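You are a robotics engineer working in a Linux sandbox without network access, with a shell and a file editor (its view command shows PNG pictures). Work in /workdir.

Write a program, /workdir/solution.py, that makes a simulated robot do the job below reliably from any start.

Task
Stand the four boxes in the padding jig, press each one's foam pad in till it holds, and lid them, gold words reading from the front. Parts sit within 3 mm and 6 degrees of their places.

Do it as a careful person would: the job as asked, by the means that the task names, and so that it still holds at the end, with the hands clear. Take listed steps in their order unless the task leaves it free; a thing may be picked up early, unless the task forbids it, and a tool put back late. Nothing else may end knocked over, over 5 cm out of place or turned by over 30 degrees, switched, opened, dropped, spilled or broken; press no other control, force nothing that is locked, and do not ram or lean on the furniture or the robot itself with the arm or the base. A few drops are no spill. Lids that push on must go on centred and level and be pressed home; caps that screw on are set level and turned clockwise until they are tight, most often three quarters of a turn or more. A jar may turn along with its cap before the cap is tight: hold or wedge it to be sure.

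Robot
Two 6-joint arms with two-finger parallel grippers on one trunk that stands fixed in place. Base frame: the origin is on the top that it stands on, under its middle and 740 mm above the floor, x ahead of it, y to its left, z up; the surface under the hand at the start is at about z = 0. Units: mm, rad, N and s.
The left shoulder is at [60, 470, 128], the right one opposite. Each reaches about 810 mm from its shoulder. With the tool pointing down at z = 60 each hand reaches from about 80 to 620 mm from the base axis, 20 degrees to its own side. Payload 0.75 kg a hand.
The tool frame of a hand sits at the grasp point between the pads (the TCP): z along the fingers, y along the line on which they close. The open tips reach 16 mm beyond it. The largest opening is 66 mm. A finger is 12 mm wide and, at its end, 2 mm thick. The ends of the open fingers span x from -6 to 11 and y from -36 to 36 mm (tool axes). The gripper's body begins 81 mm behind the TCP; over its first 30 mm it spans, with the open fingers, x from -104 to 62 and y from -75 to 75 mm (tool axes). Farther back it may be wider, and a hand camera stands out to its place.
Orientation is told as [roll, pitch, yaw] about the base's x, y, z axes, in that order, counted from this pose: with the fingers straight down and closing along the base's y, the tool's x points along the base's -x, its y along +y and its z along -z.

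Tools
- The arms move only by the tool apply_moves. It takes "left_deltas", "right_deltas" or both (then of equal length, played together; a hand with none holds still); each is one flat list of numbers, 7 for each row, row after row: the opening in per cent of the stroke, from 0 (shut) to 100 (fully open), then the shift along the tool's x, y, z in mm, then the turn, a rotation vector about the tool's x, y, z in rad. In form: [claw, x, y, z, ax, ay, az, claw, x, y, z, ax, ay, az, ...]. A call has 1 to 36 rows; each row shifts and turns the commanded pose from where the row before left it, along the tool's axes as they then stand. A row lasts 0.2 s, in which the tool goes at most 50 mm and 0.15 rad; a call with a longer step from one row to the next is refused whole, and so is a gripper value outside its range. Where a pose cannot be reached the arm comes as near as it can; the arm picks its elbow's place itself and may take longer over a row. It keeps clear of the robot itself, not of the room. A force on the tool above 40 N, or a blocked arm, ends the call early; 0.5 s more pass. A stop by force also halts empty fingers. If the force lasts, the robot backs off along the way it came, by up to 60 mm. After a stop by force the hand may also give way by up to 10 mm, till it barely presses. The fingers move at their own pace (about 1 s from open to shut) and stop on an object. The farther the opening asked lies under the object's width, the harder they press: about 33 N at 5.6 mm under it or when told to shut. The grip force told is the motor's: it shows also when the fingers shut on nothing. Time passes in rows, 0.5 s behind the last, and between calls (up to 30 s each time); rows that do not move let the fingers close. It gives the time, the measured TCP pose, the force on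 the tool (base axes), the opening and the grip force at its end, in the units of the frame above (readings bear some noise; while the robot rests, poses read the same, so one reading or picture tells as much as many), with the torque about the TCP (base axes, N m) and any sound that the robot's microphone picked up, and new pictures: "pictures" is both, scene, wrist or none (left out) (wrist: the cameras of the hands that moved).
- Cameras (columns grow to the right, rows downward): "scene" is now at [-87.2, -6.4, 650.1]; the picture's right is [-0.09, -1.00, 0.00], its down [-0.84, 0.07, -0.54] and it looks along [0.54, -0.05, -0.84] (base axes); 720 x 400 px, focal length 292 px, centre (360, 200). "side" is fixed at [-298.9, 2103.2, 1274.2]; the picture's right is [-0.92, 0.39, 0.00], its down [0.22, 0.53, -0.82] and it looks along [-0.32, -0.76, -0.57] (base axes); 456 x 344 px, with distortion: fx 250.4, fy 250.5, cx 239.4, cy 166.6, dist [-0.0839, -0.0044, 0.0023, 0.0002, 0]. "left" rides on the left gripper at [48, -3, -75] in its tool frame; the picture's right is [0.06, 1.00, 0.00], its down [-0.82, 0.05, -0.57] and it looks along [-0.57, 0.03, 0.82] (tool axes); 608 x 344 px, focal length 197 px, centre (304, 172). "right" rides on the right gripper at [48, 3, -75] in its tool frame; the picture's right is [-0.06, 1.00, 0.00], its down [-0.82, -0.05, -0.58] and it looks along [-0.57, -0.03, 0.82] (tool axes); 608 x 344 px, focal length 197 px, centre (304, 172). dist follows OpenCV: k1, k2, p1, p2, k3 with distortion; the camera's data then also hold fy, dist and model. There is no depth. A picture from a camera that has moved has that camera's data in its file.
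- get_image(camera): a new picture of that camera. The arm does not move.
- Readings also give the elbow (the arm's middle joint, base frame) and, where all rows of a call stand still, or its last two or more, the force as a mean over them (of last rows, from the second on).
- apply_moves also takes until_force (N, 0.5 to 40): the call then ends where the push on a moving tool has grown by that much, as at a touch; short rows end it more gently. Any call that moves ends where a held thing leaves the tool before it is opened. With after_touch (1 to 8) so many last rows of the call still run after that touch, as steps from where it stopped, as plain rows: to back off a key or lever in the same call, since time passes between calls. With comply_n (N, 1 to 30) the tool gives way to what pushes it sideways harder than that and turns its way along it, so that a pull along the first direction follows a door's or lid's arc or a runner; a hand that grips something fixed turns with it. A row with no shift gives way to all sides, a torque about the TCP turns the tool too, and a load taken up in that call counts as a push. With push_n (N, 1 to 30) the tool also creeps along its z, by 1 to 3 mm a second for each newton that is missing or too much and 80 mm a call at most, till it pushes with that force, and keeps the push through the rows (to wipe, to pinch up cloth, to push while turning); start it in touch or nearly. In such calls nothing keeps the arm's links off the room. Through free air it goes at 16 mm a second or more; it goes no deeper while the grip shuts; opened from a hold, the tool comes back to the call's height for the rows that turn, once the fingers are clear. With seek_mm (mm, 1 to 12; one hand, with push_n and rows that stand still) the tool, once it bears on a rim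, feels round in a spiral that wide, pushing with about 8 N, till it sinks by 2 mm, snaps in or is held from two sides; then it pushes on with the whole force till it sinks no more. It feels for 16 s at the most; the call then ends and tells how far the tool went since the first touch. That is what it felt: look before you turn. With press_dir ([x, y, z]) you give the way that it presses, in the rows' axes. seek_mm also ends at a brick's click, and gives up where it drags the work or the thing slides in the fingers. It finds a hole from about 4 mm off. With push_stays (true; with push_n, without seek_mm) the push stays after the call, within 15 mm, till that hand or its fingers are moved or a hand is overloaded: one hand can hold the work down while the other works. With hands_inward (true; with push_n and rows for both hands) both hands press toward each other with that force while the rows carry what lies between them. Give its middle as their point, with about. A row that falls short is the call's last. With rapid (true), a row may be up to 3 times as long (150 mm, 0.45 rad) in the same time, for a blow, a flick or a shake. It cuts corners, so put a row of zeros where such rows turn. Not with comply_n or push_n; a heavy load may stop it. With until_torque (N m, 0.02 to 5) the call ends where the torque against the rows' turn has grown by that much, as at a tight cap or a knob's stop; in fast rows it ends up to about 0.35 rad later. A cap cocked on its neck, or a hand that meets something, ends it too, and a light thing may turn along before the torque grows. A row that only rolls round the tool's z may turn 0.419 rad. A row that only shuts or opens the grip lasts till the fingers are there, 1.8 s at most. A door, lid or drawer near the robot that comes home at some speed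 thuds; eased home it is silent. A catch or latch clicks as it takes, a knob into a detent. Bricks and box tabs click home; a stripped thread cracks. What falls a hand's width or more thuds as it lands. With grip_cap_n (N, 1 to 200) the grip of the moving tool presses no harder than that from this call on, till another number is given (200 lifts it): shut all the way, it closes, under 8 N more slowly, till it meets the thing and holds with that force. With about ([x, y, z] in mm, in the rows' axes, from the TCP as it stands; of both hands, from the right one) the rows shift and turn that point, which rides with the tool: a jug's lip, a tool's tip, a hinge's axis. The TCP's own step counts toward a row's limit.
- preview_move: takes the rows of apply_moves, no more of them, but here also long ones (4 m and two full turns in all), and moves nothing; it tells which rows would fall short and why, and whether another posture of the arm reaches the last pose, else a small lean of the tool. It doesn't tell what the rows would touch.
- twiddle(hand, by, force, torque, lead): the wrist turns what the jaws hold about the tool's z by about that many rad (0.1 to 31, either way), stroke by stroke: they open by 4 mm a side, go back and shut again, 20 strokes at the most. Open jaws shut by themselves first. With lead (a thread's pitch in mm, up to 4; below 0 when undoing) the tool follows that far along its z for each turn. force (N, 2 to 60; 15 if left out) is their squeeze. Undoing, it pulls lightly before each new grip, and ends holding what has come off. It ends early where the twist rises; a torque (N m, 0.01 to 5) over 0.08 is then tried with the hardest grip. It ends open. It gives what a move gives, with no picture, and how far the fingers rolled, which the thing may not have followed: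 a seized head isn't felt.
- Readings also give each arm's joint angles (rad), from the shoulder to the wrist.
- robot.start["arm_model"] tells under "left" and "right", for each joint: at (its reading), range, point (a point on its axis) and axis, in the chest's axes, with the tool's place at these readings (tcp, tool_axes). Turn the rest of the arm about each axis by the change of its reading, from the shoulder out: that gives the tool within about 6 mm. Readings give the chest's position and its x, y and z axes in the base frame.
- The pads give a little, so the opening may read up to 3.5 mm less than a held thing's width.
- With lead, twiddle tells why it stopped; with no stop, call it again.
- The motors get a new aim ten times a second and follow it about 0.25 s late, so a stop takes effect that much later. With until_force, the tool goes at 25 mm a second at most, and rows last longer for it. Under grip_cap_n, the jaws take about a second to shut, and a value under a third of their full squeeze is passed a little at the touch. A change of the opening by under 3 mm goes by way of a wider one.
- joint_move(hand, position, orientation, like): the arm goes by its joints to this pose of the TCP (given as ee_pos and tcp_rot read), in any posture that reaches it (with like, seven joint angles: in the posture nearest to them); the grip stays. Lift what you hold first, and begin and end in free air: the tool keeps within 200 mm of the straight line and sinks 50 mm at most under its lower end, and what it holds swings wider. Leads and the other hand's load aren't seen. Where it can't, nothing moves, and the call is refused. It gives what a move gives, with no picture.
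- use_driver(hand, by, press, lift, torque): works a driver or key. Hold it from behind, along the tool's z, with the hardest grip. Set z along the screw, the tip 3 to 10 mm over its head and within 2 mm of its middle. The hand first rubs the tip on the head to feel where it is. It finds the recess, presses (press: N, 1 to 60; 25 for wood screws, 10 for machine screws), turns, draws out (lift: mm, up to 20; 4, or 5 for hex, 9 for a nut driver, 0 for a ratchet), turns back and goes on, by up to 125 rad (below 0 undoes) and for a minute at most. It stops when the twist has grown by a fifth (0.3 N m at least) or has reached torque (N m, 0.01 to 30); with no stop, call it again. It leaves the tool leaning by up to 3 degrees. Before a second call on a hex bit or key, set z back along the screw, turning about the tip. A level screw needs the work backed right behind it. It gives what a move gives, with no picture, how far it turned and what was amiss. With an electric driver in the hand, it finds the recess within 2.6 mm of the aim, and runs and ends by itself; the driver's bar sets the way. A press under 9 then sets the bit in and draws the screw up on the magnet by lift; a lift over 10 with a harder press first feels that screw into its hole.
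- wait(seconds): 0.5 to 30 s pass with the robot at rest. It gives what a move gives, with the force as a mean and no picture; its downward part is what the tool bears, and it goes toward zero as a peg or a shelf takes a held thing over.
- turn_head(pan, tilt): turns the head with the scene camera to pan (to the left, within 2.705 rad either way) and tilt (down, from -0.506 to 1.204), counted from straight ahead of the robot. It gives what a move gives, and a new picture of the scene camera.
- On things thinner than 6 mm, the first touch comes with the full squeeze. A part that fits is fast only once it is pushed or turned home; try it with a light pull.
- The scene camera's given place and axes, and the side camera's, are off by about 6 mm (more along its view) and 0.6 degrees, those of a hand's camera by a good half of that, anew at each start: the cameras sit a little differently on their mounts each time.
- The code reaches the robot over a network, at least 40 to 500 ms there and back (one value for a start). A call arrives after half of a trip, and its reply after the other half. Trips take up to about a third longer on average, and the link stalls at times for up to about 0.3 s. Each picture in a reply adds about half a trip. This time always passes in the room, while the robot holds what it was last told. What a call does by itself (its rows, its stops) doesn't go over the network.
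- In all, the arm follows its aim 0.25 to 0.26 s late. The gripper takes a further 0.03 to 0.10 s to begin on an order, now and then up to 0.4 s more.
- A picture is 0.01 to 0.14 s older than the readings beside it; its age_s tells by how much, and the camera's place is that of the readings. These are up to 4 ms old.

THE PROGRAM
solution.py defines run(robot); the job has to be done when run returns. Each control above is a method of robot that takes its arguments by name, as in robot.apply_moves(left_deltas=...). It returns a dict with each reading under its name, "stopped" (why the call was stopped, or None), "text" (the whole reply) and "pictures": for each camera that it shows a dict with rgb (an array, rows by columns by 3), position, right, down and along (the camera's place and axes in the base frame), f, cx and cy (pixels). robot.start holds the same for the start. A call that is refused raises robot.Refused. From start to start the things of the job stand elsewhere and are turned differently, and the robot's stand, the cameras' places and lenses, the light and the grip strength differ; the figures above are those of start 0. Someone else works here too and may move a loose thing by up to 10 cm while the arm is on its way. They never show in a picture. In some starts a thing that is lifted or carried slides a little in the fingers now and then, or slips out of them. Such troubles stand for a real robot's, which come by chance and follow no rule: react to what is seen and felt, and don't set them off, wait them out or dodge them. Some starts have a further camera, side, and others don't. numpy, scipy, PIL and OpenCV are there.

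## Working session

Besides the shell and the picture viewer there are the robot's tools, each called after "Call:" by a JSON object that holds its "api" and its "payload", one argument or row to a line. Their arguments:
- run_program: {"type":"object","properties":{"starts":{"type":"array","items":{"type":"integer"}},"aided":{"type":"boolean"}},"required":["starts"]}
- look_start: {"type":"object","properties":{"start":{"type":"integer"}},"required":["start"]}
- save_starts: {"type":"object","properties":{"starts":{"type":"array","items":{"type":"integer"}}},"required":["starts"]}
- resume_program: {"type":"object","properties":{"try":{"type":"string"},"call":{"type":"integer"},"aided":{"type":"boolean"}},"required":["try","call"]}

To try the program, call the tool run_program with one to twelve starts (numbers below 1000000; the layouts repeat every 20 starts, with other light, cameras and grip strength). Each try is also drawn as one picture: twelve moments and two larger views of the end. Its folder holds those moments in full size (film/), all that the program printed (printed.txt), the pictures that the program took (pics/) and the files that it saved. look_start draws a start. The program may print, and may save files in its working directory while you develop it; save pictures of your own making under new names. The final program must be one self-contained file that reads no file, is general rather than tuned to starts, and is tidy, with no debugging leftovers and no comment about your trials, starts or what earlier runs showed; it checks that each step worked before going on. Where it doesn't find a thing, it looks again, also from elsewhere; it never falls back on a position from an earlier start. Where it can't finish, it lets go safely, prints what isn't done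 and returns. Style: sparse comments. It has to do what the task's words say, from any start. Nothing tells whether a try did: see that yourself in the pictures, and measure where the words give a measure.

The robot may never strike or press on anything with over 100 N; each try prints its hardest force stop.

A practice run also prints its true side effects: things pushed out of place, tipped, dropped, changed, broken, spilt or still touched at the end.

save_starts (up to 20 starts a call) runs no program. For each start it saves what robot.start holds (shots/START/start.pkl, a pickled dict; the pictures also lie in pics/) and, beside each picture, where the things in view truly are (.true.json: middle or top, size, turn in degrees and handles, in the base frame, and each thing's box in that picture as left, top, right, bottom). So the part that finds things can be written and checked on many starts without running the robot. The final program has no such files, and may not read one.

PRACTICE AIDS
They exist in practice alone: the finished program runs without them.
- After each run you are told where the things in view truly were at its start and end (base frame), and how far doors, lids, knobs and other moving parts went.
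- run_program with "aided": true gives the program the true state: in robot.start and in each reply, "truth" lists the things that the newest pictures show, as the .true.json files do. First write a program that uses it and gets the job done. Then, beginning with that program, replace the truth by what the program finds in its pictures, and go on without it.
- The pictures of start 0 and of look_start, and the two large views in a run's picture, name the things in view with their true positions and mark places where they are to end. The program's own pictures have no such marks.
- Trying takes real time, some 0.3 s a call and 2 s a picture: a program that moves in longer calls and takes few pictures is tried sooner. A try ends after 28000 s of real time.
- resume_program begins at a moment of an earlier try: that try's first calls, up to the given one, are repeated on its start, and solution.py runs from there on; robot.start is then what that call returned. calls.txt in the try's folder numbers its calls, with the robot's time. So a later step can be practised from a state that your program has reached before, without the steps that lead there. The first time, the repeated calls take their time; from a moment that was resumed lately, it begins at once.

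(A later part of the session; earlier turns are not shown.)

```bash
cd /workdir && cat dev/p9_run.py
```

```text
# ---------------------------------------------------------------- the job

PATIENCE = 9
MOST_STEPS = 50


class Job(Worker):
    def steps(self):
        pockets = sorted(POCKETS, key=lambda pocket: (pocket[0] != 'ring', self.seat(pocket)[1, 3]))
        return [(pocket, kind) for kind in ('box', 'pad', 'lid') for pocket in pockets
                if (pocket, kind) not in self.filled]

    def landed_in(self, part):
        """The pocket at which a dropped part has come to lie as if it had been put there."""
        for pocket, kind in self.steps():
            if part.key == (pocket[0], kind) and kind == self.steps()[0][1] and part.upright:
                home = carry(self.home(part, pocket), CORNERS * part.half)
                apart = np.linalg.norm(part.corners()[:, None, :2] - home[:, :2], axis=2).min(1)
                if apart.max() < 5.5 and self.depth(part, pocket) > ENTERED[kind]:
                    return pocket
        return None

    def step(self):
        """Brings one more part into its place."""
        pocket, kind = self.steps()[0]
        parts = sorted((part for part in self.loose if part.key == (pocket[0], kind)),
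                       key=lambda part: (not part.astray, part.p[1]))
        if not parts:
            raise Trouble(f'no {pocket[0]} {kind} was found')
        part = parts[0 if parts[0].astray else self.setbacks // 3 % len(parts)]
        landed = self.landed_in(part)
        if landed:
            pocket, hand = landed, self.nearest_hand(part.p)
            self.settle(part, pocket)
        elif part.astray and not any(self.in_reach(hand, part) for hand in self.hands):
            self.tuck(part)
            raise Trouble(f'the {part} was wedged', part)
        else:
            move = self.fetch(part, self.home(part, pocket))
            self.insert(move, pocket)
            hand = move.hand
            if kind != 'box' and np.linalg.norm(part.p[:2] - hand.shoulder[:2]) > 565:
                hand = self.nearest_hand(part.p)
        try:
            if kind != 'box':
                self.press_home(hand, part, pocket)
            self.check(hand, part, pocket)
        except Trouble:
            del self.filled[pocket, kind]
            raise
        finally:
            hand.heard = ''
        print(f'The {part} is in its place.')

    def withdraw(self, hand):
        """Puts down what the hand holds and takes the hand out of the way."""
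        if hand.load:
            hand.lift(15)
            move = next(self.shunts(hand.load, [hand], hand.load.p), None)
            if move:
                self.set_down(move, move.goal)
            else:
                hand.shift(-Z * hand.load.corners()[:, 2].min(), 12, until_force=7)
                hand.let_go()
        if not hand.parked:
            hand.set_opening(min(hand.width + 12, STROKE) if hand.width > 1 else 0)
            if not hand.lift(np.clip(125 - hand.pose[2, 3], 0, 90)) or hand.ease(hand.pose) < 0:
                hand.draw_in()
            hand.opening = STROKE
            self.park(hand)

    def hunt(self, key, overview, last_seen):
        """Seeks a part that may lie anyhow, where the head's camera shows colour that isn't explained."""
        grid = np.array(list(product(range(90, 480, 8), range(-440, 441, 8), [25])), float)
        merit = Surplus(overview, self.things, self.leaflet).near(grid, Part(*key, np.eye(4)).colour)
        distance = np.linalg.norm((grid - last_seen)[:, :2], axis=1)
        merit += 0.1 * (distance < 8) - 0.002 * distance.clip(0, 200)
        searches = 0
        for _ in range(6):
            place = grid[merit.argmax()]
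            merit[np.linalg.norm(grid - place, axis=1) < 70] = -np.inf
            views = list(self.look_round(place)) if searches < 2 else []
            if len(views) > 1:
                searches += 1
                part = find_stray(key, [Surplus(view, self.things, self.leaflet) for view in views], self.things, place)
                print('stray', part, part.p, part.R[2], part.score, part.found)  # dev
                if part.score > 350 and part.found > 0.55:
                    if part.up[2] > np.cos(4 * DEG) and part.corners()[:, 2].min() < 3:
                        level = turn(np.cross(part.up, Z)) @ part.R
                        part.pose, part.astray = lying(part, level, part.p), False
                    return part
        return self.sunken_pad(key[0]) if key[1] == 'pad' else None

    def sunken_pad(self, style):
        """A pad that lies deep in a box which should be empty."""
        for pocket, kind in self.steps():
            if (pocket[0], kind) == (style, 'pad') and (pocket, 'box') in self.filled:
                pad = Part(style, kind, np.eye(4))
                pad.pose, pad.astray = self.home(pad, pocket), True
                top = carry(pad.pose, list(product(np.linspace(-0.9, 0.9, 9), repeat=2)) @ np.eye(2, 3) * pad.half)
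                top += Z * pad.half[2]
                for view in self.look_round(pad.p):
                    uv = view.project(top)
                    uv = uv[view.open_at(uv) & ~self.host(pocket).hides(view.eye, top, 1.5)]
                    if len(uv) > 15 and sample(view.classes, uv[None])[..., DARK].mean() > 0.8:
                        return pad
        return None

    def review(self):
        """Looks over the jig; strikes off and returns what no longer sits in it."""
        tops = {pocket: (pocket, kind) for kind in ('box', 'lid') for pocket in POCKETS
                if self.filled.get((pocket, kind)) in self.placed}
        gone = []
        for side in (-1, 1):
            due = {step: self.filled[step] for pocket, step in tops.items() if pocket[1] * side > 0}
            for _ in self.look_round(carry(self.jig.pose, (45 * side, 0, 0))) if due else ():
                due = {step: part for step, part in due.items() if part.found < 0.6 or part.shown < 25}
                if not due:
                    break
            gone += [self.filled.pop(step) for step in due]
        return gone

    def take_stock(self, doubted):
        """Finds out afresh where everything is."""
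        for hand in self.hands:
            if hand.camera is None:
                hand.set_opening(STROKE, pictures='wrist')
                if not hand.calibrate():
                    self.park(hand)
                    hand.calibrate()
            self.withdraw(hand)
            if hand.camera is None:
                raise Trouble(f'the {hand.side} fingers were not seen')
        overview = self.survey()
        for hand in self.hands[::-1]:
            if hand.seen_from is None or self.setbacks % 3 == 2:
                self.get_bearings(hand)
        last_seen = doubted.p if doubted else self.jig.p
        if doubted and self.setbacks > 1:
            self.loose = [part for part in self.loose if np.linalg.norm(part.p - last_seen) > 20]
        for key in self.lacking(self.loose):
            self.loose += filter(None, [self.hunt(key, overview, last_seen)])
        if doubted in self.placed or self.setbacks % 3 == 0 < self.setbacks:
            for part in self.review():
                self.loose += filter(None, [self.hunt(part.key, overview, part.p)])

    def work(self):
        unsure, doubted = True, None
        for _ in range(MOST_STEPS):
            try:
                if unsure:
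                    self.take_stock(doubted)
                unsure, doubted = False, None
                if self.steps():
                    self.step()
                    self.setbacks = 0
                if not self.steps():
                    for part in self.review():
                        raise Trouble(f'the {part} is no longer in its place', part)
                    return
            except (Trouble, self.robot.Refused, ValueError, cv2.error) as trouble:
                print(f'Trouble: {trouble}.')
                unsure, doubted = True, getattr(trouble, 'part', None) or doubted
                self.setbacks += 1
                if self.setbacks > PATIENCE:
                    return

    def finish(self):
        for hand in self.hands * 2:
            with suppress(Trouble, self.robot.Refused):
                self.withdraw(hand)
        undone = [f'{pocket[0]} {kind}' for kind in ('box', 'pad', 'lid') for pocket in POCKETS
                  if (pocket, kind) not in self.filled]
        print('Not in place: ' + ', '.join(undone) + '.' if undone else 'All four boxes are padded and lidded.')


def run(robot):
    job = Job(robot)
    job.work()
    job.finish()
```

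```bash
cd /workdir && cat dev/p8_job.py
```

```text
# ---------------------------------------------------------------- handling

SQUEEZE = {'box': 14, 'lid': 14, 'pad': 8}
TOLERANCE = {'box': 1.0, 'lid': 0.6, 'pad': 0.8}
ENTERED = {'box': 5.0, 'lid': 3.5, 'pad': 2.5}
HOVER = 4.5
RETRY_OFFSETS = [(0, 0), (0, 0), (0.9, 0), (-0.9, 0), (0, 0.9), (0, -0.9)]


class Worker(Planner):
    """The handling of single parts."""

    def above(self, part, grasp, height):
        """The grasp's pose, raised till the fingertips are that high over the part and its neighbours."""
        pose = part.pose @ grasp
        tips = carry(pose, finger_points(STROKE, (0,)))
        top = max(other.corners()[:, 2].max() - 4 * (other is not part) for other in self.things
                  if other is part or other.distance(tips).min() < 14)
        return shifted(pose, rising(pose) * (top + height - tips[:, 2].min()) / rising(pose)[2])

    def nearest_hand(self, place):
        return min(self.hands, key=lambda hand: np.linalg.norm(hand.shoulder - place))

    def look_round(self, place):
        """Looks at a place from up to three sides."""
        hand, count = self.nearest_hand(place), 0
        ahead = np.arctan2(*(place - hand.shoulder)[1::-1])
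        hand.opening = STROKE
        for angle in (60, 0, -60, 30, -30, 100, -100):
            R = downward(ahead + angle * DEG, 20 * DEG)
            pose = frame(R, np.r_[place[:2] + 40 * unit(R[:2, 0]), 150])
            if count < 3 and self.comfort(hand, pose, None, 0) >= 0:
                count += 1
                self.travel(hand, pose, pictures='wrist')
                yield self.look(hand) or hand.view()

    def sight(self, hand, part):
        view = self.look(hand)
        if view and not (part.checked or part.held or part.astray) and part.found < 0.88:
            recentre(view, part, self.things)
        if view is None or part.found < (0.4 if part.astray else 0.5 if part.held else 0.6):
            raise Trouble(f'the {part} is not where it was', part)
        return view

    def inspect(self, part, goals):
        """Takes a close look at a part, and at the way its top is turned."""
        ways = self.moves(part, goals) if part.upright else []
        looks = [(move.score, move.hand, move.grasp) for move in ways[:1]] or [
            (self.comfort(hand, part.pose @ grasp, part) + hand.ease(part.pose @ grasp), hand, grasp)
            for hand in self.hands for _, grasp, _ in self.in_reach(hand, part)]
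        if not looks:
            raise Trouble(f'the {part} is out of reach', part)
        _, hand, grasp = max(looks, key=lambda look: look[0])
        hand.opening = STROKE
        self.travel(hand, self.above(part, grasp, 42), pictures='wrist')
        view = self.sight(hand, part)
        if abs(part.R[2, 2]) > 0.8 and shows_top(view, part) != part.upright:
            part.pose = part.pose @ frame(turn(Y * np.pi))
        part.checked = True

    def pick(self, move):
        hand, part = move.hand, move.part
        hand.opening = move.opening
        if np.linalg.norm(gap(hand.pose, self.above(part, move.grasp, 42)) * (1, 1, 1, 60, 60, 60)) > 25:
            self.travel(hand, self.above(part, move.grasp, 42), pictures='wrist')
            self.sight(hand, part)
        room = self.clearance(carry(part.pose @ move.grasp, finger_points(move.opening)))
        self.line_up(hand, lambda: self.above(part, move.grasp, 9), np.clip(0.4 * room, 0.7, 1.8), part)
        up = rising(part.pose @ move.grasp)
        drop = gap(part.pose @ move.grasp, hand.pose)[:3] @ up - 0.5
        if not hand.shift(-drop * up, int(drop / 6) + 1, until_force=12):
            raise Trouble(f'the fingers met something at the {part}', part)
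        hand.set_opening(0, SQUEEZE[part.kind])
        hand.take(part, squared(inv(hand.pose) @ part.pose))
        hand.lift(max(24, drop), pictures='wrist')
        self.look(hand)

    def line_up(self, hand, goal, tolerance, part):
        """Brings the tool to goal(), which changes with what is seen of the part."""
        def miss():
            off = gap(hand.pose, goal())
            return max(np.linalg.norm(off[:2]), np.linalg.norm(off[3:]) * 45, abs(off[2]) / 4)

        for limit in tolerance * np.array([1, 1.2, 1.5, 2]):
            for repeat in range(5):
                hand.approach(goal())
                if miss() < limit * (0.85 + 0.1 * repeat):
                    break
            self.sight(hand, part)
            if miss() < 1.25 * limit:
                return
        if miss() > 3:
            raise Trouble(f'the {hand.side} hand could not be lined up')

    def set_down(self, move, rest):
        """Puts the load on the bench; it comes to lie at rest."""
        hand, part = move.hand, move.part
        self.travel(hand, shifted(move.goal, 16 * Z) @ inv(hand.grip), pictures='wrist')
        self.look(hand)
        off = (part.p - move.goal[:3, 3]) * (1, 1, 0)
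        hand.shift(-Z * (part.corners()[:, 2].min() + 2), 5, until_force=7)
        hand.let_go()
        hand.set_opening(STROKE, 5)
        part.pose = shifted(rest, off)
        if abs(hand.pose[2, 1]) > 0.3:
            hand.shift(-25 * unit(hand.pose[:3, 2] * (1, 1, 0)), 3)
        hand.lift(30)

    def fetch(self, part, goal):
        """Rights a part, hands it across if need be, and picks it up for its goal."""
        for _ in range(8):
            goals = variants(part, goal)
            if not part.checked and not part.astray:
                self.inspect(part, goals)
            if part.upright and not part.astray:
                moves = self.moves(part, goals)
                if moves:
                    move = moves[self.setbacks // 2 % len(moves)]
                    self.pick(move)
                    return move
            turns = not part.upright and not part.astray and self.turn_over(part)
            move, rest = turns or (self.relay(part, goals), None)
            self.pick(move)
            self.set_down(move, move.goal if rest is None else rest)
            part.checked &= rest is None
        raise Trouble(f'could not take up the {part}')

    def home(self, part, pocket):
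        """Where a part is to end."""
        if part.kind == 'box':
            return self.seat(pocket)
        box = self.filled[pocket, 'box']
        rise = box.half[2] - part.half[2]
        return box.pose @ frame(p=Z * (WALL + (rise if part.kind == 'lid' else -rise)))

    def host(self, pocket):
        return self.filled.get((pocket, 'box'), self.jig)

    def rim(self, pocket):
        return self.host(pocket).p[2] + self.host(pocket).half[2]

    def depth(self, part, pocket):
        """How far a part has entered its pocket or its box, or come down over it."""
        return self.rim(pocket) - np.sort(part.corners()[:, 2])[3]

    def settle(self, part, pocket):
        part.pose, part.slack, part.astray = self.home(part, pocket), 2.0, False
        self.loose.remove(part)
        self.filled[pocket, part.kind] = part

    def peek(self, hand, hover, pocket):
        """Holds the load beside its place, so that the camera sees past it."""
        host = self.host(pocket)
        back = -unit(hover[:3, 0] * (1, 1, 0)) * (host is not self.jig)
        for distance in (30, 18, 0):
            pose = shifted(hover, 14 * Z + distance * back)
            if self.comfort(hand, pose, hand.load, 20) >= 0:
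                break
        host.slack = 1.0
        self.travel(hand, pose, pictures='wrist')
        self.sight(hand, hand.load)
        if host is not self.jig and host.shown > 40 and host.found < 0.6:
            host.pose, host.slack = self.seat(pocket), 2.0
            self.sight(hand, hand.load)
            if host.found < 0.5:
                raise Trouble(f'the {host} has left its pocket', host)

    def lower(self, hand, pocket):
        """Lowers the load gently into its place. Tells whether it has entered."""
        part = hand.load
        for margin in (2, 0):
            drop = part.p[2] - self.home(part, pocket)[2, 3] + (part.kind == 'box')
            if part.kind == 'pad':
                drop = min(drop, carry(hand.pose, finger_points(hand.width))[:, 2].min() - self.rim(pocket) - margin)
            drop = max(drop, 1.0)
            hand.shift(-Z * drop, int(drop / 2.5) + 1, until_force=7, pictures='wrist')
            part.slack = 2.0
            self.sight(hand, part)
            print('in', part, gap(self.home(part, pocket), part.pose)[:3], 'depth', self.depth(part, pocket))  # dev
            if part.kind != 'pad' or not 0.8 < self.depth(part, pocket) < ENTERED['pad']:
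                break
        return self.depth(part, pocket) > ENTERED[part.kind]

    def insert(self, move, pocket):
        """Puts a box into its pocket, a pad into its box or a lid over it, and lets go."""
        hand, part = move.hand, move.part
        twist = inv(self.home(part, pocket)) @ move.goal
        for offset in RETRY_OFFSETS:
            def hover():
                pose = self.home(part, pocket) @ twist
                return shifted(pose, (*offset, self.rim(pocket) + HOVER + part.half[2] - pose[2, 3])) @ inv(hand.grip)

            self.peek(hand, hover(), pocket)
            self.line_up(hand, hover, TOLERANCE[part.kind], part)
            print('lined', part, gap(hover(), hand.pose))  # dev
            if self.lower(hand, pocket):
                self.settle(hand.let_go(), pocket)
                hand.set_opening(abs(hand.grip[1, :3]) @ part.size + 11)
                hand.lift(26)
                return
            hand.lift(12)
        raise Trouble(f'the {part} would not go in')

    def press(self, hand, point, height, force, yaw):
        """Presses the shut fingertips from a height toward a point; tells how far above it they stop."""
        poses = [frame(downward(yaw + a * np.pi / 2, tilt * DEG), (*point[:2], height)) @ frame(p=(-4, 0, -TIP))
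                 for tilt in (0, 14, -14) for a in (0, 2, 1, -1)]
        pose = next((pose for pose in poses if self.comfort(hand, pose, None, 25) >= 0), poses[0])
        if np.linalg.norm(hand.seen_from[:3, 3] - pose[:3, 3]) > 70:
            self.travel(hand, shifted(pose, 14 * Z), pictures='wrist')
            self.look(hand)
        self.travel(hand, shifted(pose, 12 * Z))
        hand.set_opening(0, 10)
        hand.approach(pose)
        drop = hand.pose[2, 3] - pose[2, 3] + height - point[2] + force / 1.4
        hand.shift(-Z * drop, int(drop / 3.5), until_force=force)
        proud = carry(hand.pose, (4, 0, TIP))[2] - point[2]
        hand.lift(height - point[2] + 12)
        return proud

    def press_home(self, hand, part, pocket):
        """Presses a pad till it snaps in, or a lid till it is down."""
        height = self.rim(pocket) + (9 if part.kind == 'pad' else 16)
        proud = np.inf
        for force, along in ((11, 0), (16, 1), (16, -1), (22, 0)):
            point = carry(part.pose, (0, along * (part.half[1] - 14), part.half[2]))
            proud = min(proud, self.press(hand, point, height, force, heading(hand.pose[:3, 1])))
            print('pressed', part, proud, hand.heard)  # dev
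            if proud < 3.5 and (part.kind == 'lid' or 'snap' in hand.heard):
                return
        # The hand gives way a little after each press, so it may read high on a part that is home.
        if proud > (9 if 'snap' in hand.heard else 6):
            raise Trouble(f'the {part} does not go home', part)

    def tuck(self, part):
        """Presses on the high edge of a part that is wedged where the fingers can't get round it."""
        a, b = sorted(part.corners(), key=lambda corner: -corner[2])[:2]
        point = 0.42 * (a + b) + 0.16 * part.p
        hand = self.nearest_hand(point)
        self.press(hand, point - 16 * Z, a[2] + 8, 14 + 3 * min(self.setbacks, 4), heading(b - a))

    def check(self, hand, part, pocket):
        """Looks whether a part that has been let go sits level in its place."""
        hand.opening = STROKE
        self.host(pocket).slack = 1.0
        if np.linalg.norm(hand.pose[:3, 3] - part.p) > 120:
            view = next(self.look_round(part.p), None)
        else:
            rise = max(0, part.p[2] + part.half[2] + 45 - hand.pose[2, 3])
            hand.play([shifted(hand.command, Z * rise)] * 3, grip_cap_n=200, pictures='wrist')
            view = self.look(hand)
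        off = gap(self.home(part, pocket), part.pose)
        print('check', part, part.found, part.shown, off)  # dev
        if part.kind != 'pad' and (view is None or part.found < 0.55 or np.linalg.norm(off[:2]) > 3.5
                                   or part.found < 0.8 and lean(view, part, self.things) > 4 * DEG):
            raise Trouble(f'the {part} does not sit in its place', part)
```

```bash
cd /workdir && cat dev/p6_bench.py; cat lg.sh sh.sh lk.sh; cat dev/harness.py
```

```text
# ---------------------------------------------------------------- the bench

HEAD_POSES = [(0, 1.05), (0.3, 1.15), (-0.3, 1.15), (0, 0.9)]
PARK = np.array([230, 450, 260])
IN_HAND = np.array([0, 0.3, 0, 0.003, 0, 0.004])
SLIDING = np.array([1, 0, 1, 0, 0.04, 0])
SLIDES = [(0, 0, 0), (0, 0, 0), (0, 3, 0), (0, 6, 0), (3.5, 2, 0), (-3.5, 2, 0), (0, 2, 12), (0, 2, -12),
          (7, 2, 0), (-7, 2, 0), (0, 2, 24), (0, 2, -24)]


def squared(grip):
    """The nearest pose in which a part lies flat between the fingers."""
    across = grip[:3, np.argmax(abs(grip[1, :3]))]
    return frame(turn(np.cross(across * np.sign(across[1]), Y)) @ grip[:3, :3], grip[:3, 3] * (1, 0, 1))


class Bench:
    """What is known of the things, and the moves that keep clear of them."""

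    def __init__(self, robot):
        self.robot = robot
        self.hands = [Hand(robot, side) for side in ('left', 'right')]
        self.jig = self.leaflet = None
        self.loose, self.filled = [], {}
        self.setbacks = 0

    @property
    def placed(self):
        return [part for (pocket, _), part in self.filled.items() if (pocket, 'box') in self.filled]

    @property
    def things(self):
        return ([self.jig] if self.jig else []) + self.loose + self.placed

    def seat(self, pocket):
        style, x, y = pocket
        height = self.jig.half[2] - POCKET_DEPTH + SIZES[style, 'box'][2] / 2
        return self.jig.pose @ frame(p=(x, y, height))

    def clearance(self, points, but=()):
        gaps = [part.distance(points).min() for part in self.things if part not in but and not part.held]
        return min(gaps + [self.headroom(points)])

    def headroom(self, points):
        return self.leaflet.distance(points).min() if self.leaflet else np.inf

    def raised(self, hand, pose, toward):
        """The pose, lifted clear of what stands on the way to another."""
        hanging = CORNERS * hand.load.half if hand.load else np.zeros((0, 3))
        points = np.vstack([finger_points(hand.opening), BODY, carry(hand.grip, hanging)])
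        way = np.linspace(pose[:3, 3], toward[:3, 3], 12) * (1, 1, 0)
        tops = [part.corners()[:, 2].max() for part in self.things if not part.held and part.distance(way).min() < 100]
        return shifted(pose, Z * max(0, max(tops + [20]) + 26 - carry(pose, points)[:, 2].min()))

    def travel(self, hand, goal, **options):
        """Takes the hand to a pose: up, across and down."""
        self.make_way(hand)
        start, via = hand.pose, []
        if np.linalg.norm(gap(start, goal) * (1, 1, 0, 60, 60, 60)) > 15:
            a, b = self.raised(hand, start, goal), self.raised(hand, goal, start)
            ways = [[a, b]]
            for y, x in product((0, 100), (280, 220)):
                middle = (x, (a[1, 3] + b[1, 3]) / 2 + y * np.sign(hand.shoulder[1]), max(a[2, 3], b[2, 3], 110))
                ways.append([a, frame(a[:3, :3], middle), frame(b[:3, :3], middle), b])
            best = -np.inf
            for way in ways:
                room = min(min(self.headroom(carry(T, BODY)), hand.own_room(T))
                           for u, v in zip(way, way[1:]) for T in hand.route(u, v))
                if room > best + 3 and all(hand.ease(pose) >= 0 for pose in way[1:-1]):
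                    best, via = room, way
                if best > 15:
                    break
            via = via[:-1] if b[2, 3] - goal[2, 3] < 12 else via
        hand.approach(goal, via, **options)

    def make_way(self, hand):
        for other in self.hands:
            if other is not hand and not other.parked and self.jig:
                self.park(other)

    def park(self, hand, **options):
        goal = frame(DOWN, PARK * (1, np.sign(hand.shoulder[1]), 1))
        up = self.raised(hand, hand.pose, goal)
        back = frame(up[:3, :3], (np.clip(up[0, 3], 200, 300), goal[1, 3] * 0.6, max(up[2, 3], 170)))
        hand.approach(goal, [up, back], **options)
        hand.parked = True
        if hand.seen_from is not None:
            hand.seen_from = hand.pose

    def lacking(self, parts):
        """The kinds of which there are too few, if these are the loose parts."""
        keys = [part.key for part in parts + list(self.filled.values())]
        return [key for key in SIZES if key[0] for _ in range(2 - keys.count(key))]

    def survey(self):
        """Finds the parts that lie flat on the bench, with the head's camera. Gives the best view."""
        best = None
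        for pan, tilt in HEAD_POSES:
            view = View(self.robot.turn_head(pan=pan, tilt=tilt)['pictures']['scene'])
            if self.jig:
                self.jig.spread = np.zeros(6)
                fit_edges(view, [self.jig], np.array([4, 4, 4, 0.004, 0.004, 0.004]), (4, 2.5, 2))
            self.jig = self.jig or find_jig(view)
            self.leaflet = self.leaflet or find_leaflet(view)
            if self.jig is None:
                continue
            found, parts = find_parts(view, [self.jig] + self.placed, self.leaflet), []
            for part in sorted(found, key=lambda part: -part.match):
                depth = -min(other.distance(carry(part.pose, part.edges[:, :3])).min() for other in parts + [self.jig])
                if part.key in self.lacking(parts) and depth < 6:
                    parts.append(part)
            wrong = len(self.lacking(parts)) + len(found) - len(parts)
            if best is None or wrong < best[0]:
                best, self.loose = (wrong, view), parts
            if wrong == 0 and self.leaflet:
                break
        if best is None:
            raise Trouble('the jig was not found')
        return best[1]

    def get_bearings(self, hand):
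        """Looks down on the jig from well above, where even a large error of the arm shows."""
        side = np.sign(hand.shoulder[1])
        hand.opening = STROKE
        for dx, dy, z in ((-80, 100, 160), (-60, 130, 130), (-90, 60, 200)):
            hand.seen_from, hand.error = None, np.zeros(9)
            place = np.array([self.jig.p[0] + dx, side * max(side * self.jig.p[1] + dy, 20), z])
            self.travel(hand, frame(DOWN, place), pictures='wrist')
            if self.look(hand) and self.jig.found > 0.6:
                return
        raise Trouble(f'the {hand.side} camera does not see the jig')

    def follow_load(self, hand, view, parts):
        """Finds how the load lies in the fingers now: it may have slid or swung."""
        part, tool = hand.load, view.pose @ inv(hand.camera)
        part.basis, part.spread = tool[:3, :3], IN_HAND + part.slack * SLIDING
        start, best = tool @ squared(hand.grip), (0.5, None)
        for i, (x, z, pitch) in enumerate(SLIDES):
            part.pose = start if i == 0 else tool @ frame(turn(Y * pitch * DEG), (x, 0, z)) @ inv(tool) @ start
            fit_edges(view, parts, np.zeros(6), (5, 3, 2, 2), [part])
            if part.found > best[0] + 0.06 * (i > 0):
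                best = part.found, inv(tool) @ part.pose
            if best[0] > (0.92 if part.slack > 1 else part.known - 0.08) or (i > 6 and best[0] > 0.7):
                break
            part.spread = IN_HAND + 3 * SLIDING
        part.found = best[0] if best[1] is not None else 0
        if part.found:
            hand.grip, part.slack, part.known = best[1], 1.0, best[0]
        part.pose = tool @ hand.grip

    def register(self, hand, parts, moved):
        """Fits the hand's picture to the standing parts; tells what share of the jig and its contents it shows."""
        view = hand.view()
        for part in self.things:
            part.shown = part.found = 0.0
            freedom = 0.5 * ANY_WAY if part.astray else ON_BENCH * (part is not self.jig)
            part.basis, part.spread = np.eye(3), part.slack * freedom
        if moved > 60:
            aim_view(view, parts, 40 if moved == np.inf else 24)
        spread = np.clip(moved / 40, 1, 8) * np.array([1, 1, 1, 0.006, 0.006, 0.006])
        standing = [part for part in parts if not part.held]
        fit_edges(view, parts, spread, (10, 6, 4, 2.5, 2) if moved > 60 else (5, 3, 2, 2), standing)
        for (pocket, _), part in self.filled.items():
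            part.found *= abs(part.p - self.seat(pocket)[:3, 3])[:2].max() < POCKET_PLAY
        shown, found = np.array([(part.shown, part.found) for part in [self.jig] + self.placed]).T
        return view, (shown @ found + 0.7 * 30) / (shown.sum() + 30)

    def look(self, hand):
        """Fits the hand's pose, its load and the things near it to the hand's picture."""
        hand.fresh_picture()
        pose, error = hand.pose, hand.error
        moved = np.inf if hand.seen_from is None else np.linalg.norm(gap(hand.seen_from, pose) * (1, 1, 1, 99, 99, 99))
        parts = [part for part in self.things if np.linalg.norm(part.p - pose[:3, 3]) < 200 + pose[2, 3]
                 or part is self.jig]
        before = {part: part.pose for part in parts if not part.held}

        def attempt(start, moved):
            hand.set_error(start)
            for part, old in before.items():
                part.pose = old
            return self.register(hand, parts, moved)

        view, share = attempt(error, moved)
        if share < 0.55:
            first = share
            view, share = attempt(hand.trusted, np.inf)
            print(f'  second look {first:.2f} {share:.2f}')  # dev
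            if share < max(first + 0.15, 0.55):
                view, share = attempt(error, moved)
        over_jig = self.jig.distance([pose[:3, 3] * (1, 1, 0)])[0] < 0
        sure = share > 0.4 * over_jig and sum(part.shown * part.found for part in before if part.found > 0.4) > 25
        if hand.load:
            self.follow_load(hand, view, parts)
        if sure:
            hand.learn(view.pose @ inv(hand.camera))
        else:
            hand.set_error(error)
        if share > 0.8:
            hand.trusted = hand.error
        for part, old in before.items():
            if not sure or part.found < 0.6 or part.shown < 25:
                part.pose = old
            elif part.shown > 50:
                part.slack = 0.4
        return view if sure else None


#!/bin/bash
# usage: lg.sh run-prefix [regex to keep]
for d in /workdir/runs/$1*; do echo "== $(basename $d)"; grep -E "${2:-STEP|TROUB|^lined|^in |pressed|check|END|Error|Trace|File|loose}" $d/log.txt | sed 's/ \+/ /g; s/the force on the tool changed.*line/force/; s/np.float64//g' | sed -E 's/([0-9]\.[0-9][0-9])[0-9]+/\1/g' | cut -c1-${3:-200}; done
#!/bin/bash
# usage: sh.sh run from to [width]
awk -v a=$2 -v b=$3 '{ if (match($0,/#[0-9]+/)) n=substr($0,RSTART+1,RLENGTH-1)+0; if (n>=a && n<=b) print }' /workdir/runs/$1*/log.txt | sed 's/ \+/ /g; s/the force on the tool changed.*got/force/; s/the commanded pose is now.*//; s/ lag .*//; s/stopped in //' | sed -E 's/([0-9]\.[0-9][0-9])[0-9]+/\1/g' | cut -c1-${4:-210}
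#!/bin/bash
# usage: lk.sh run cols scale n...
r=$(ls -d /workdir/runs/$1* | head -1); c=$2; s=$3; shift 3; f=""
for n in "$@"; do f="$f $r/look$(printf %03d $n).jpg"; done
cd /workdir; rm -f view/a.png; python3 mont.py $c $s $f
import sys,pickle,os,traceback,time
sys.path.insert(0,'/workdir/dev')
import sol
from sol import *
np.set_printoptions(precision=2,suppress=True,linewidth=200)
import builtins
def print(*a,**k):
    if os.path.basename(os.path.dirname(os.getcwd()))=='runs' or QUIET[0]:
        with open('log.txt','a') as f: builtins.print(*a,file=f,**k)
    else: builtins.print(*a,**k)
QUIET=[False]
sol.print=print
class Spy:
    def __init__(s,robot): QUIET[0]=True; s.r=robot; s.start=robot.start; s.Refused=robot.Refused; s.n=0; s.truth=None
    def __getattr__(s,name):
        if name.startswith('__'): raise AttributeError(name)
        f=getattr(s.r,name)
        def g(**k):
            r=f(**k); s.n+=1
            if r.get('truth'): s.truth=r['truth']
            extra={a:b for a,b in r.items() if a not in KNOWN and not a.startswith('stopped') and not a.startswith(('left_','right_')) and 'joints allow' not in a}
            o={a:b for a,b in k.items() if not a.endswith('deltas') and a not in('pictures','like','position','orientation')}
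            h='left' if 'left_deltas' in k or k.get('hand')=='left' else 'right'
            if name=='apply_moves' and (o or extra or r['stopped']):
                print(f'  #{s.n}',h,o,'pos',r[h+'_ee_pos'],'F',r[h+'_ft_force'],'w',r[h+'_gripper_width'],r[h+'_grip_force'],'STOP '+str(r['stopped']) if r['stopped'] else '',extra or '')
            elif extra and name!='preview_move': print(f'  #{s.n}',name,extra)
            return r
        return g
KNOWN={'stopped','text','t','chest position','chest axes','head pan, tilt','truth','pictures'}
def draw(view,parts,s=1.5):
    im=cv2.resize(np.clip(view.rgb[...,::-1],0,255).astype('u1'),None,fx=s,fy=s,interpolation=cv2.INTER_CUBIC)
    for p in parts:
        o=Outline(view,p,parts)
        for uv,c in zip(o.uv,o.crease):
            cv2.circle(im,tuple(((uv*s-.5)*16).astype(int)),10,(255,255,0) if p.held else (0,255,0),-1,cv2.LINE_AA,4)
    return im
LAST={}
_fit=sol.fit_edges
def fit(view,parts,*a,**k):
    _fit(view,parts,*a,**k); LAST['view'],LAST['parts']=view,parts
sol.fit_edges=fit
_look=sol.Bench.look
def look(self,hand,*a,**k):
    n=self.robot.n; p0=hand.pose
    if hand.picture is None: hand.fresh_picture(); n=self.robot.n
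    if os.environ.get('KEEP','1')=='1': save(self,f'look{n:03d}',True)
    v=_look(self,hand,*a,**k); g=gap(p0,hand.pose)
    txt=' '.join(f'{p.style[:1]}{p.kind}{"*" if p.held else ""}:{p.found:.2f}/{p.shown:.0f}' for p in self.things if p.shown>8)
    print(f'  look#{n} {hand.side[0]} {"" if v else "UNSURE"} at {hand.pose[:3,3]} d {g[:3]} {g[3:]/DEG} | {txt}'+(f' | grip {hand.grip[:3,3]} {turn_of(square(hand.grip))/DEG}' if hand.load else ''))
    im=draw(LAST['view'],LAST['parts']); cv2.putText(im,str(n),(5,500),0,.8,(0,255,255),2); cv2.imwrite(f'look{n:03d}.jpg',im)
    return v
def square(T):
    R=T[:3,:3]; return R@np.round(R).T if abs(abs(np.linalg.det(np.round(R)))-1)<.1 else R
sol.Bench.look=look
def save(job,name,pic=False):
    r=job.robot; keep=[(h.reply,h.picture) for h in job.hands]
    job.robot=None; job.n=r.n
    for h in job.hands:
        h.robot=None; h.reply={}
        if not pic: h.picture=None
    pickle.dump(job,open(name+'.pkl','wb'))
    job.robot=r
    for h,(a,b) in zip(job.hands,keep): h.robot=r; h.reply,h.picture=a,b
    if not pic: print('saved',name,'at call',r.n)
def load(path,spy):
    job=pickle.load(open(path,'rb')); job.robot=spy
    if spy: spy.n=job.n
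    for h in job.hands: h.robot=spy
    return job
def truth(job,name):
    return [(t['centre'],t['yaw'],t['tilt']) for t in job.robot.truth or [] if t['name']==name]
_step=sol.Job.step
STOP=[12]
class Done(BaseException): pass
def step(self):
    if len(self.filled)>=STOP[0]: raise Done
    before=set(self.filled); print('STEP',self.steps()[0],'call',self.robot.n)
    try: _step(self)
    except Trouble: raise
    except Exception: print(traceback.format_exc()); raise
    for k in set(self.filled)-before:
        p=self.filled[k]; print('TRUTH',truth(self,f'{p.style} {"box lid" if p.kind=="lid" else p.kind}'),'mine',p.p)
    save(self,f's{len(self.filled)}')
sol.Job.step=step
_stock=sol.Job.take_stock
def stock(self,doubted):
    if RESUMED[0]: RESUMED[0]=False; return
    try: _stock(self,doubted)
    except Trouble: raise
    except Exception: print(traceback.format_exc()); raise
    print('  loose',' '.join(f'{p}{p.p.round()}{"" if p.upright else "!"}{"~" if p.astray else ""}' for p in self.loose))
    save(self,f'k{self.robot.n}')
sol.Job.take_stock=stock
RESUMED=[False]
_stray=sol.find_stray
SPY=[None]
def stray(key,surpluses,known,place):
    t=time.time(); p=_stray(key,surpluses,known,place)
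    if SPY[0]:
        n=SPY[0].n; views=[s.view for s in surpluses]
        pickle.dump((key,views,known,place,SPY[0].job.leaflet,SPY[0].truth),open(f'stray{n:03d}.pkl','wb'))
        p.held=True; cv2.imwrite(f'stray{n:03d}.jpg',np.hstack([draw(v,known+[p],1) for v in views])); p.held=False
        print(f'  stray#{n} took {time.time()-t:.1f}','TRUTH',[(t['centre'],t['yaw'],t['tilt']) for t in SPY[0].truth or [] if np.linalg.norm(np.subtract(t['centre'],p.p))<30 and t['name'].split()[-1]==p.kind])
    return p
sol.find_stray=stray
DROPS={}
RNG=np.random.default_rng(1)
_approach=sol.Hand.approach
def approach(self,goal,via=(),**k):
    job=SPY[0].job if SPY[0] else None
    todo=DROPS.get(len(job.filled)) if job else None
    if todo and self.load and job.jig.distance(goal[None,:3,3]*(1,1,0))[0]<30:
        d=todo[0]
        if d[0]>0: d[0]-=1
        else:
            todo.pop(0); _approach(self,nudged(goal,np.r_[d[1:4],0,0,d[4]*DEG]),via); print('DROP',d,self.load.p)
            part=self.let_go(); self.set_opening(STROKE); raise Trouble('test drop',part)
    return _approach(self,goal,via,**k)
sol.Hand.approach=approach
def drive(job):
    SPY[0]=job.robot; job.robot.job=job
    try: job.work(); job.finish()
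    except Done: pass
    except Exception: print(traceback.format_exc())
    print('END',len(job.filled),'call',job.robot.n)
def resume(robot,path,edit=None):
    job=load(path,Spy(robot)); RESUMED[0]=True
    job.setbacks=0
    for h in job.hands: h.__dict__.setdefault('trusted',h.error)
    for p in job.things:
        q=Part(p.style,p.kind,p.pose)
        for a,b in q.__dict__.items(): p.__dict__.setdefault(a,b)
    if edit: edit(job)
    drive(job)
_look0=_look

_lift=sol.Hand.lift
def lift(self,height,**k):
    a=self.pose; q=self.q; r=_lift(self,height,**k)
    print('  lift',self.side[0],round(height),'moved',gap(a,self.pose)[:3],'dq',((self.q-q)*1000).round(),'lag',(np.linalg.solve(self.chain.forward(self.q)[1],gap(self.command,self.read))*1000).round(),(self.lag*1000).round())
    return r
sol.Hand.lift=lift
def whole(robot):
    drive(Job(Spy(robot)))
```

```bash
cd /workdir && head -c 6000 runs/032_start61/log.txt | sed 's/ \+/ /g' | cut -c1-220; echo; grep -n -E "Trouble|loose|stray|STEP" runs/032_start61/log.txt | sed 's/ \+/ /g' | cut -c1-330 | head -30
```

```text
 #1 left {'grip_cap_n': 200} pos [350.1, 44.8, 210.8] F [0.3, -0.4, 0.5] w 66.0 0.0 
 #2 left {'grip_cap_n': 200} pos [350.1, 44.8, 210.7] F [0.7, -1.2, 1.8] w 66.0 0.0 
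 lift l 0 moved [ 0. 0. -0.1] dq [0. 0. 0. 0. 0. 0.] lag [-0. 1. -0. -0. -0. -0.] [0. 0. 0. 0. 0. 0.]
 #6 right {'grip_cap_n': 200} pos [349.8, -226.4, 212.0] F [-0.5, 0.2, -0.8] w 66.0 0.0 
 #7 right {'grip_cap_n': 200} pos [349.8, -226.4, 211.9] F [0.6, -0.8, -0.8] w 66.0 0.0 
 lift r 0 moved [0. 0. 0.] dq [0. 0. 0. 0. 0. 0.] lag [-0. -1. 2. 2. -3. -0.] [0. 0. 0. 0. 0. 0.]
 look#12 r at [ 234.05 -160.18 162.71] d [-8.95 3.32 3.91] [ 1.74 -0.45 2.58] | jig:0.99/76 rlid:1.00/55 rlid:1.00/95 epad:1.00/45 rpad:1.00/36 rbox:0.93/54 rpad:0.77/34
 look#14 l at [236.65 32.96 160.41] d [-2.75 -3.24 3.51] [ 0.83 -0.9 -0.73] | jig:0.99/122 ebox:0.95/72 rpad:0.96/57 epad:1.00/18 rbox:0.71/38 rbox:0.99/59 rpad:1.00/59
 loose earring box[447. 50. 14.] earring lid[ 406. -328. 8.] ring lid[ 223. -443. 10.] earring lid[ 377. -421. 8.] ring lid[ 204. -292. 10.] earring pad[ 428. -210. 8.] ring pad[ 282. -208. 9.] earring pad[376. 154. 8.] 
saved k14 at call 14
STEP (('ring', 45, -52.3), 'box') call 14
 look#16 r at [172.64 55.6 86.06] d [ 3.85 -1.37 -1.34] [0.45 0.69 0.76] | jig:0.94/158 rbox:0.00/100 rpad:1.00/93
Trouble: the ring box is not where it was.
 #17 right {'grip_cap_n': 200} pos [180.3, 53.1, 81.2] F [1.0, 1.2, 1.0] w 66.0 0.0 
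 lift r 40 moved [ 0.23 1.37 39.09] dq [ 0. 3. -132. 0. 133. 4.] lag [-2. 26. 13. 1. -6. -1.] [-1. 8. -1. -0. 3. -5.]
 loose earring box[445. 50. 14.] earring lid[ 376. -419. 8.] earring lid[ 405. -326. 8.] ring lid[ 224. -441. 10.] earring pad[ 427. -211. 8.] ring lid[ 206. -291. 10.] ring pad[ 284. -209. 9.] earring pad[375. 153. 8.] 
saved k20 at call 20
STEP (('ring', 45, -52.3), 'box') call 20
 look#21 r at [89.12 71.03 96.81] d [-0.53 0.43 9.01] [-0.06 2.21 -0.57] | jig:1.00/48 rpad:1.00/48 rbox:0.51/98
Trouble: the ring box is not where it was.
 #22 right {'grip_cap_n': 200} pos [98.4, 69.1, 83.7] F [0.3, 1.0, 1.4] w 66.0 0.0 
 lift r 28 moved [-0.13 -0.95 26.57] dq [ 0. 0. -90. 0. 98. 0.] lag [-2. 23. 21. -1. -9. 1.] [-2. 7. 1. -3. -1. -0.]
 look#26 r at [ 235.5 -160.05 163.25] d [-8.6 3.25 4.05] [ 1.74 -0.51 2.6 ] | jig:0.99/75 rlid:1.00/56 epad:1.00/45 rlid:1.00/95 rpad:1.00/37 rpad:0.77/34
 look#28 l at [239.78 35.12 160.32] d [-2.72 -2.98 2.92] [ 0.71 -0.82 -0.66] | jig:1.00/121 ebox:0.95/72 epad:1.00/19 rpad:1.00/64 rbox:0.99/60 rpad:1.00/60
 look#29 l at [210.93 288.77 152.85] d [-1.09 4.49 1.9 ] [0.02 0.66 0.08] | jig:0.98/60 epad:1.00/40 ebox:1.00/39 rbox:0.94/59 rpad:1.00/40
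 look#30 l at [221.47 326.43 150.7 ] d [ 0.88 3.37 -0.25] [-0.09 -0.82 0.35] | jig:0.91/27 epad:1.00/40 ebox:0.75/75 rbox:1.00/64 rpad:1.00/16
 look#31 l at [263.01 335.95 149.35] d [3.05 0.57 0.51] [-0.48 -0.03 0.41] | jig:0.87/56 ebox:0.70/140 rbox:1.00/80 rpad:0.98/28
 stray#31 took 2.4 TRUTH [([386.0, 264.0, 25.0], 93.0, 90)]
stray ring box [390.75 262.1 24.58] [-0. -1. 0.01] 470.7585627901046 0.39443735325770707
 second look 0.54 0.54
 look#33 r at [ 218.06 -328.86 150.45] d [ 0.57 -3.89 1.03] [ 0.74 -0.49 -0.09] | jig:0.48/85 epad:1.00/97 rlid:0.99/59 rpad:1.00/39
 look#34 r at [ 176.71 -320.11 150.17] d [-1.11 0.68 0.32] [-0.56 0.23 0.06] | jig:0.60/90 elid:1.00/91 elid:1.00/11 epad:1.00/23 rlid:0.80/64 rpad:0.95/40
 look#35 r at [ 161.79 -279.76 148.79] d [-1.1 2.46 0.49] [-0.48 0.5 -0.33] | jig:0.81/96 elid:0.74/31 elid:1.00/34 rlid:1.00/52 epad:0.97/29 rlid:1.00/78 rpad:0.68/34
 stray#35 took 1.0 TRUTH []
stray ring box [ 94.64 -432.46 30.69] [ 0.22 0.03 -0.97] 0.0 0.0
 loose earring box[447. 50. 14.] earring lid[ 377. -419. 8.] earring lid[ 406. -327. 8.] ring lid[ 223. -443. 10.] earring pad[ 428. -208. 8.] ring lid[ 205. -292. 10.] earring pad[376. 153. 8.] ring pad[ 282. -207. 9.] 
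saved k35 at call 35
STEP (('ring', 45, -52.3), 'box') call 35
 look#37 l at [255.81 298.74 91.5 ] d [-1.13 -0.97 -0.6 ] [ 0.25 0.29 -0.39] | jig:1.00/12 epad:1.00/11 ebox:0.92/66 rbox:0.92/78 rpad:1.00/70
 look#38 l at [279.54 296.42 89.47] d [ 1.33 -0.37 -0.44] [-0.44 -0.57 0.12] | epad:1.00/12 ebox:0.91/64 rbox:1.00/94 rpad:1.00/47
 look#40 l at [279.01 295.5 57.65] d [ 0.11 0.45 -0.47] [-0. 0.02 0.06] | ebox:0.81/58 rbox:1.00/100 rpad:1.00/61
 #41 left {'until_force': 12} pos [278.9, 292.8, 26.7] F [-0.8, 0.0, 0.6] w 66.0 0.0 
 #42 left {'grip_cap_n': 14} pos [278.3, 292.7, 25.3] F [0.4, 0.9, 3.0] w 48.4 13.4 
 lift l 29 moved [ 0.59 -0.16 26.74] dq [ 0. -47. -35. -3. 92. 20.] lag [-2. 31. 8. -4. -3. -1.] [-5. 3. 2. -2. 0. -4.]
 look#43 l at [279.2 295.25 54.66] d [ 0.27 -0.23 -0.38] [-0.01 0.1 0.03] | ebox:0.87/55 rbox*:0.92/78 rpad:1.00/70 | grip [15.24 0.12 22.97] [ 0.02 -27.12 0.05]
 look#44 l at [130.64 210.74 64.05] d [-5.19 -0.24 -0.94] [ 0.97 -0.85 1.23] | jig:0.98/87 rbox*:0.88/80 rpad:1.00/11 | grip [15.19 -0.12 23.2 ] [ 0. -28.87 0.04]
 #45 left {'until_force': 7} pos [138.7, 211.4, 48.1] F [0.1, -1.4, 1.1] w 48.4 12.8 STOP stopped in row 5 (left hand): the force on the tool changed by as much as was asked; the commanded pose now lies on the row's line
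 #46 left {'grip_cap_n': 5} pos [138.3, 211.4, 48.1] F [0.1, -0.6, -0.7] w 66.0 0.1 
 lift l 30 moved [ 0.43 2.03 30.52] dq [ 4. -113. -5. 33. 58. -118.] lag [ 3. 11. 6. 1. -2. -14.] [-4. 4. -2. 1. -0. 0.]
 look#49 l at [153.28 210.37 111.58] d [9.3 2.01 3.82] [-0.37 -1.38 0.28] | jig:0.81/

9: loose earring box[447. 50. 14.] earring lid[ 406. -328. 8.] ring lid[ 223. -443. 10.] earring lid[ 377. -421. 8.] ring lid[ 204. -292. 10.] earring pad[ 428. -210. 8.] ring pad[ 282. -208. 9.] earring pad[376. 154. 8.] ring box[164. 58. 17.] ring box[255. 301. 17.]! earring box[389. 265. 25.]! ring pad[247. 153. 9.]
11:STEP (('ring', 45, -52.3), 'box') call 14
13:Trouble: the ring box is not where it was.
16: loose earring box[445. 50. 14.] earring lid[ 376. -419. 8.] earring lid[ 405. -326. 8.] ring lid[ 224. -441. 10.] earring pad[ 427. -211. 8.] ring lid[ 206. -291. 10.] ring pad[ 284. -209. 9.] earring pad[375. 153. 8.] earring box[388. 263. 25.]! ring box[256. 297. 17.]! ring pad[249. 153. 9.] ring box[90. 68. 17.]
18:STEP (('ring', 45, -52.3), 'box') call 20
20:Trouble: the ring box is not where it was.
28: stray#31 took 2.4 TRUTH [([386.0, 264.0, 25.0], 93.0, 90)]
29:stray ring box [390.75 262.1 24.58] [-0. -1. 0.01] 470.7585627901046 0.39443735325770707
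34: stray#35 took 1.0 TRUTH []
35:stray ring box [ 94.64 -432.46 30.69] [ 0.22 0.03 -0.97] 0.0 0.0
36: loose earring box[447. 50. 14.] earring lid[ 377. -419. 8.] earring lid[ 406. -327. 8.] ring lid[ 223. -443. 10.] earring pad[ 428. -208. 8.] ring lid[ 205. -292. 10.] earring pad[376. 153. 8.] ring pad[ 282. -207. 9.] earring box[389. 265. 25.]! ring box[254. 300. 17.]! ring pad[247. 153. 9.]
38:STEP (('ring', 45, -52.3), 'box') call 35
82:STEP (('ring', -45, -52.3), 'box') call 78
83:Trouble: no ring box was found.
86: loose earring box[446. 50. 14.] earring lid[ 376. -419. 8.] ring lid[ 224. -441. 10.] earring pad[ 428. -211. 8.] earring lid[ 405. -326. 8.] ring lid[ 206. -292. 10.] earring pad[375. 153. 8.] ring pad[ 284. -209. 9.] earring box[388. 263. 25.]! ring pad[250. 153. 9.] ring box[87. 67. 17.]
88:STEP (('ring', -45, -52.3), 'box') call 83
90:Trouble: the ring box is not where it was.
98: stray#95 took 1.3 TRUTH []
99:stray ring box [ 94.64 -432.46 30.69] [ 0.22 0.03 -0.97] 0.0 0.0
104: stray#98 took 1.5 TRUTH []
105:stray ring box [ 220.14 -321.81 54.44] [-0.88 -0.24 0.4 ] 121.75531163532209 0.0
106: loose earring box[444. 50. 14.] earring lid[ 375. -421. 8.] ring lid[ 223. -443. 10.] earring pad[ 427. -211. 8.] earring lid[ 404. -327. 8.] ring lid[ 204. -292. 10.] earring pad[376. 153. 8.] ring pad[ 283. -211. 9.] earring box[388. 263. 25.]! ring pad[248. 153. 9.]
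108:STEP (('ring', -45, -52.3), 'box') call 98
109:Trouble: no ring box was found.
113: loose earring box[446. 50. 14.] earring lid[ 376. -419. 8.] ring lid[ 224. -441. 10.] ring lid[ 206. -291. 10.] earring lid[ 405. -326. 8.] earring pad[ 427. -211. 8.] earring pad[376. 153. 8.] ring pad[ 284. -209. 9.] earring box[388. 263. 25.]! ring pad[249. 155. 9.] ring box[87. 66. 17.]
115:STEP (('ring', -45, -52.3), 'box') call 103
137:STEP (('earring', 45, 39.5), 'box') call 119
171:STEP (('earring', -45, 39.5), 'box') call 147
183:Trouble: the earring box is not where it was.
186: loose earring box[277. 277. 14.] earring lid[ 376. -419. 8.] ring lid[ 224. -441. 10.] ring lid[ 206. -291. 10.] earring pad[ 427. -210. 8.] earring lid[ 405. -326. 8.] earring pad[375. 153. 8.] ring pad[ 284. -209. 9.] ring pad[249. 153. 9.]
```

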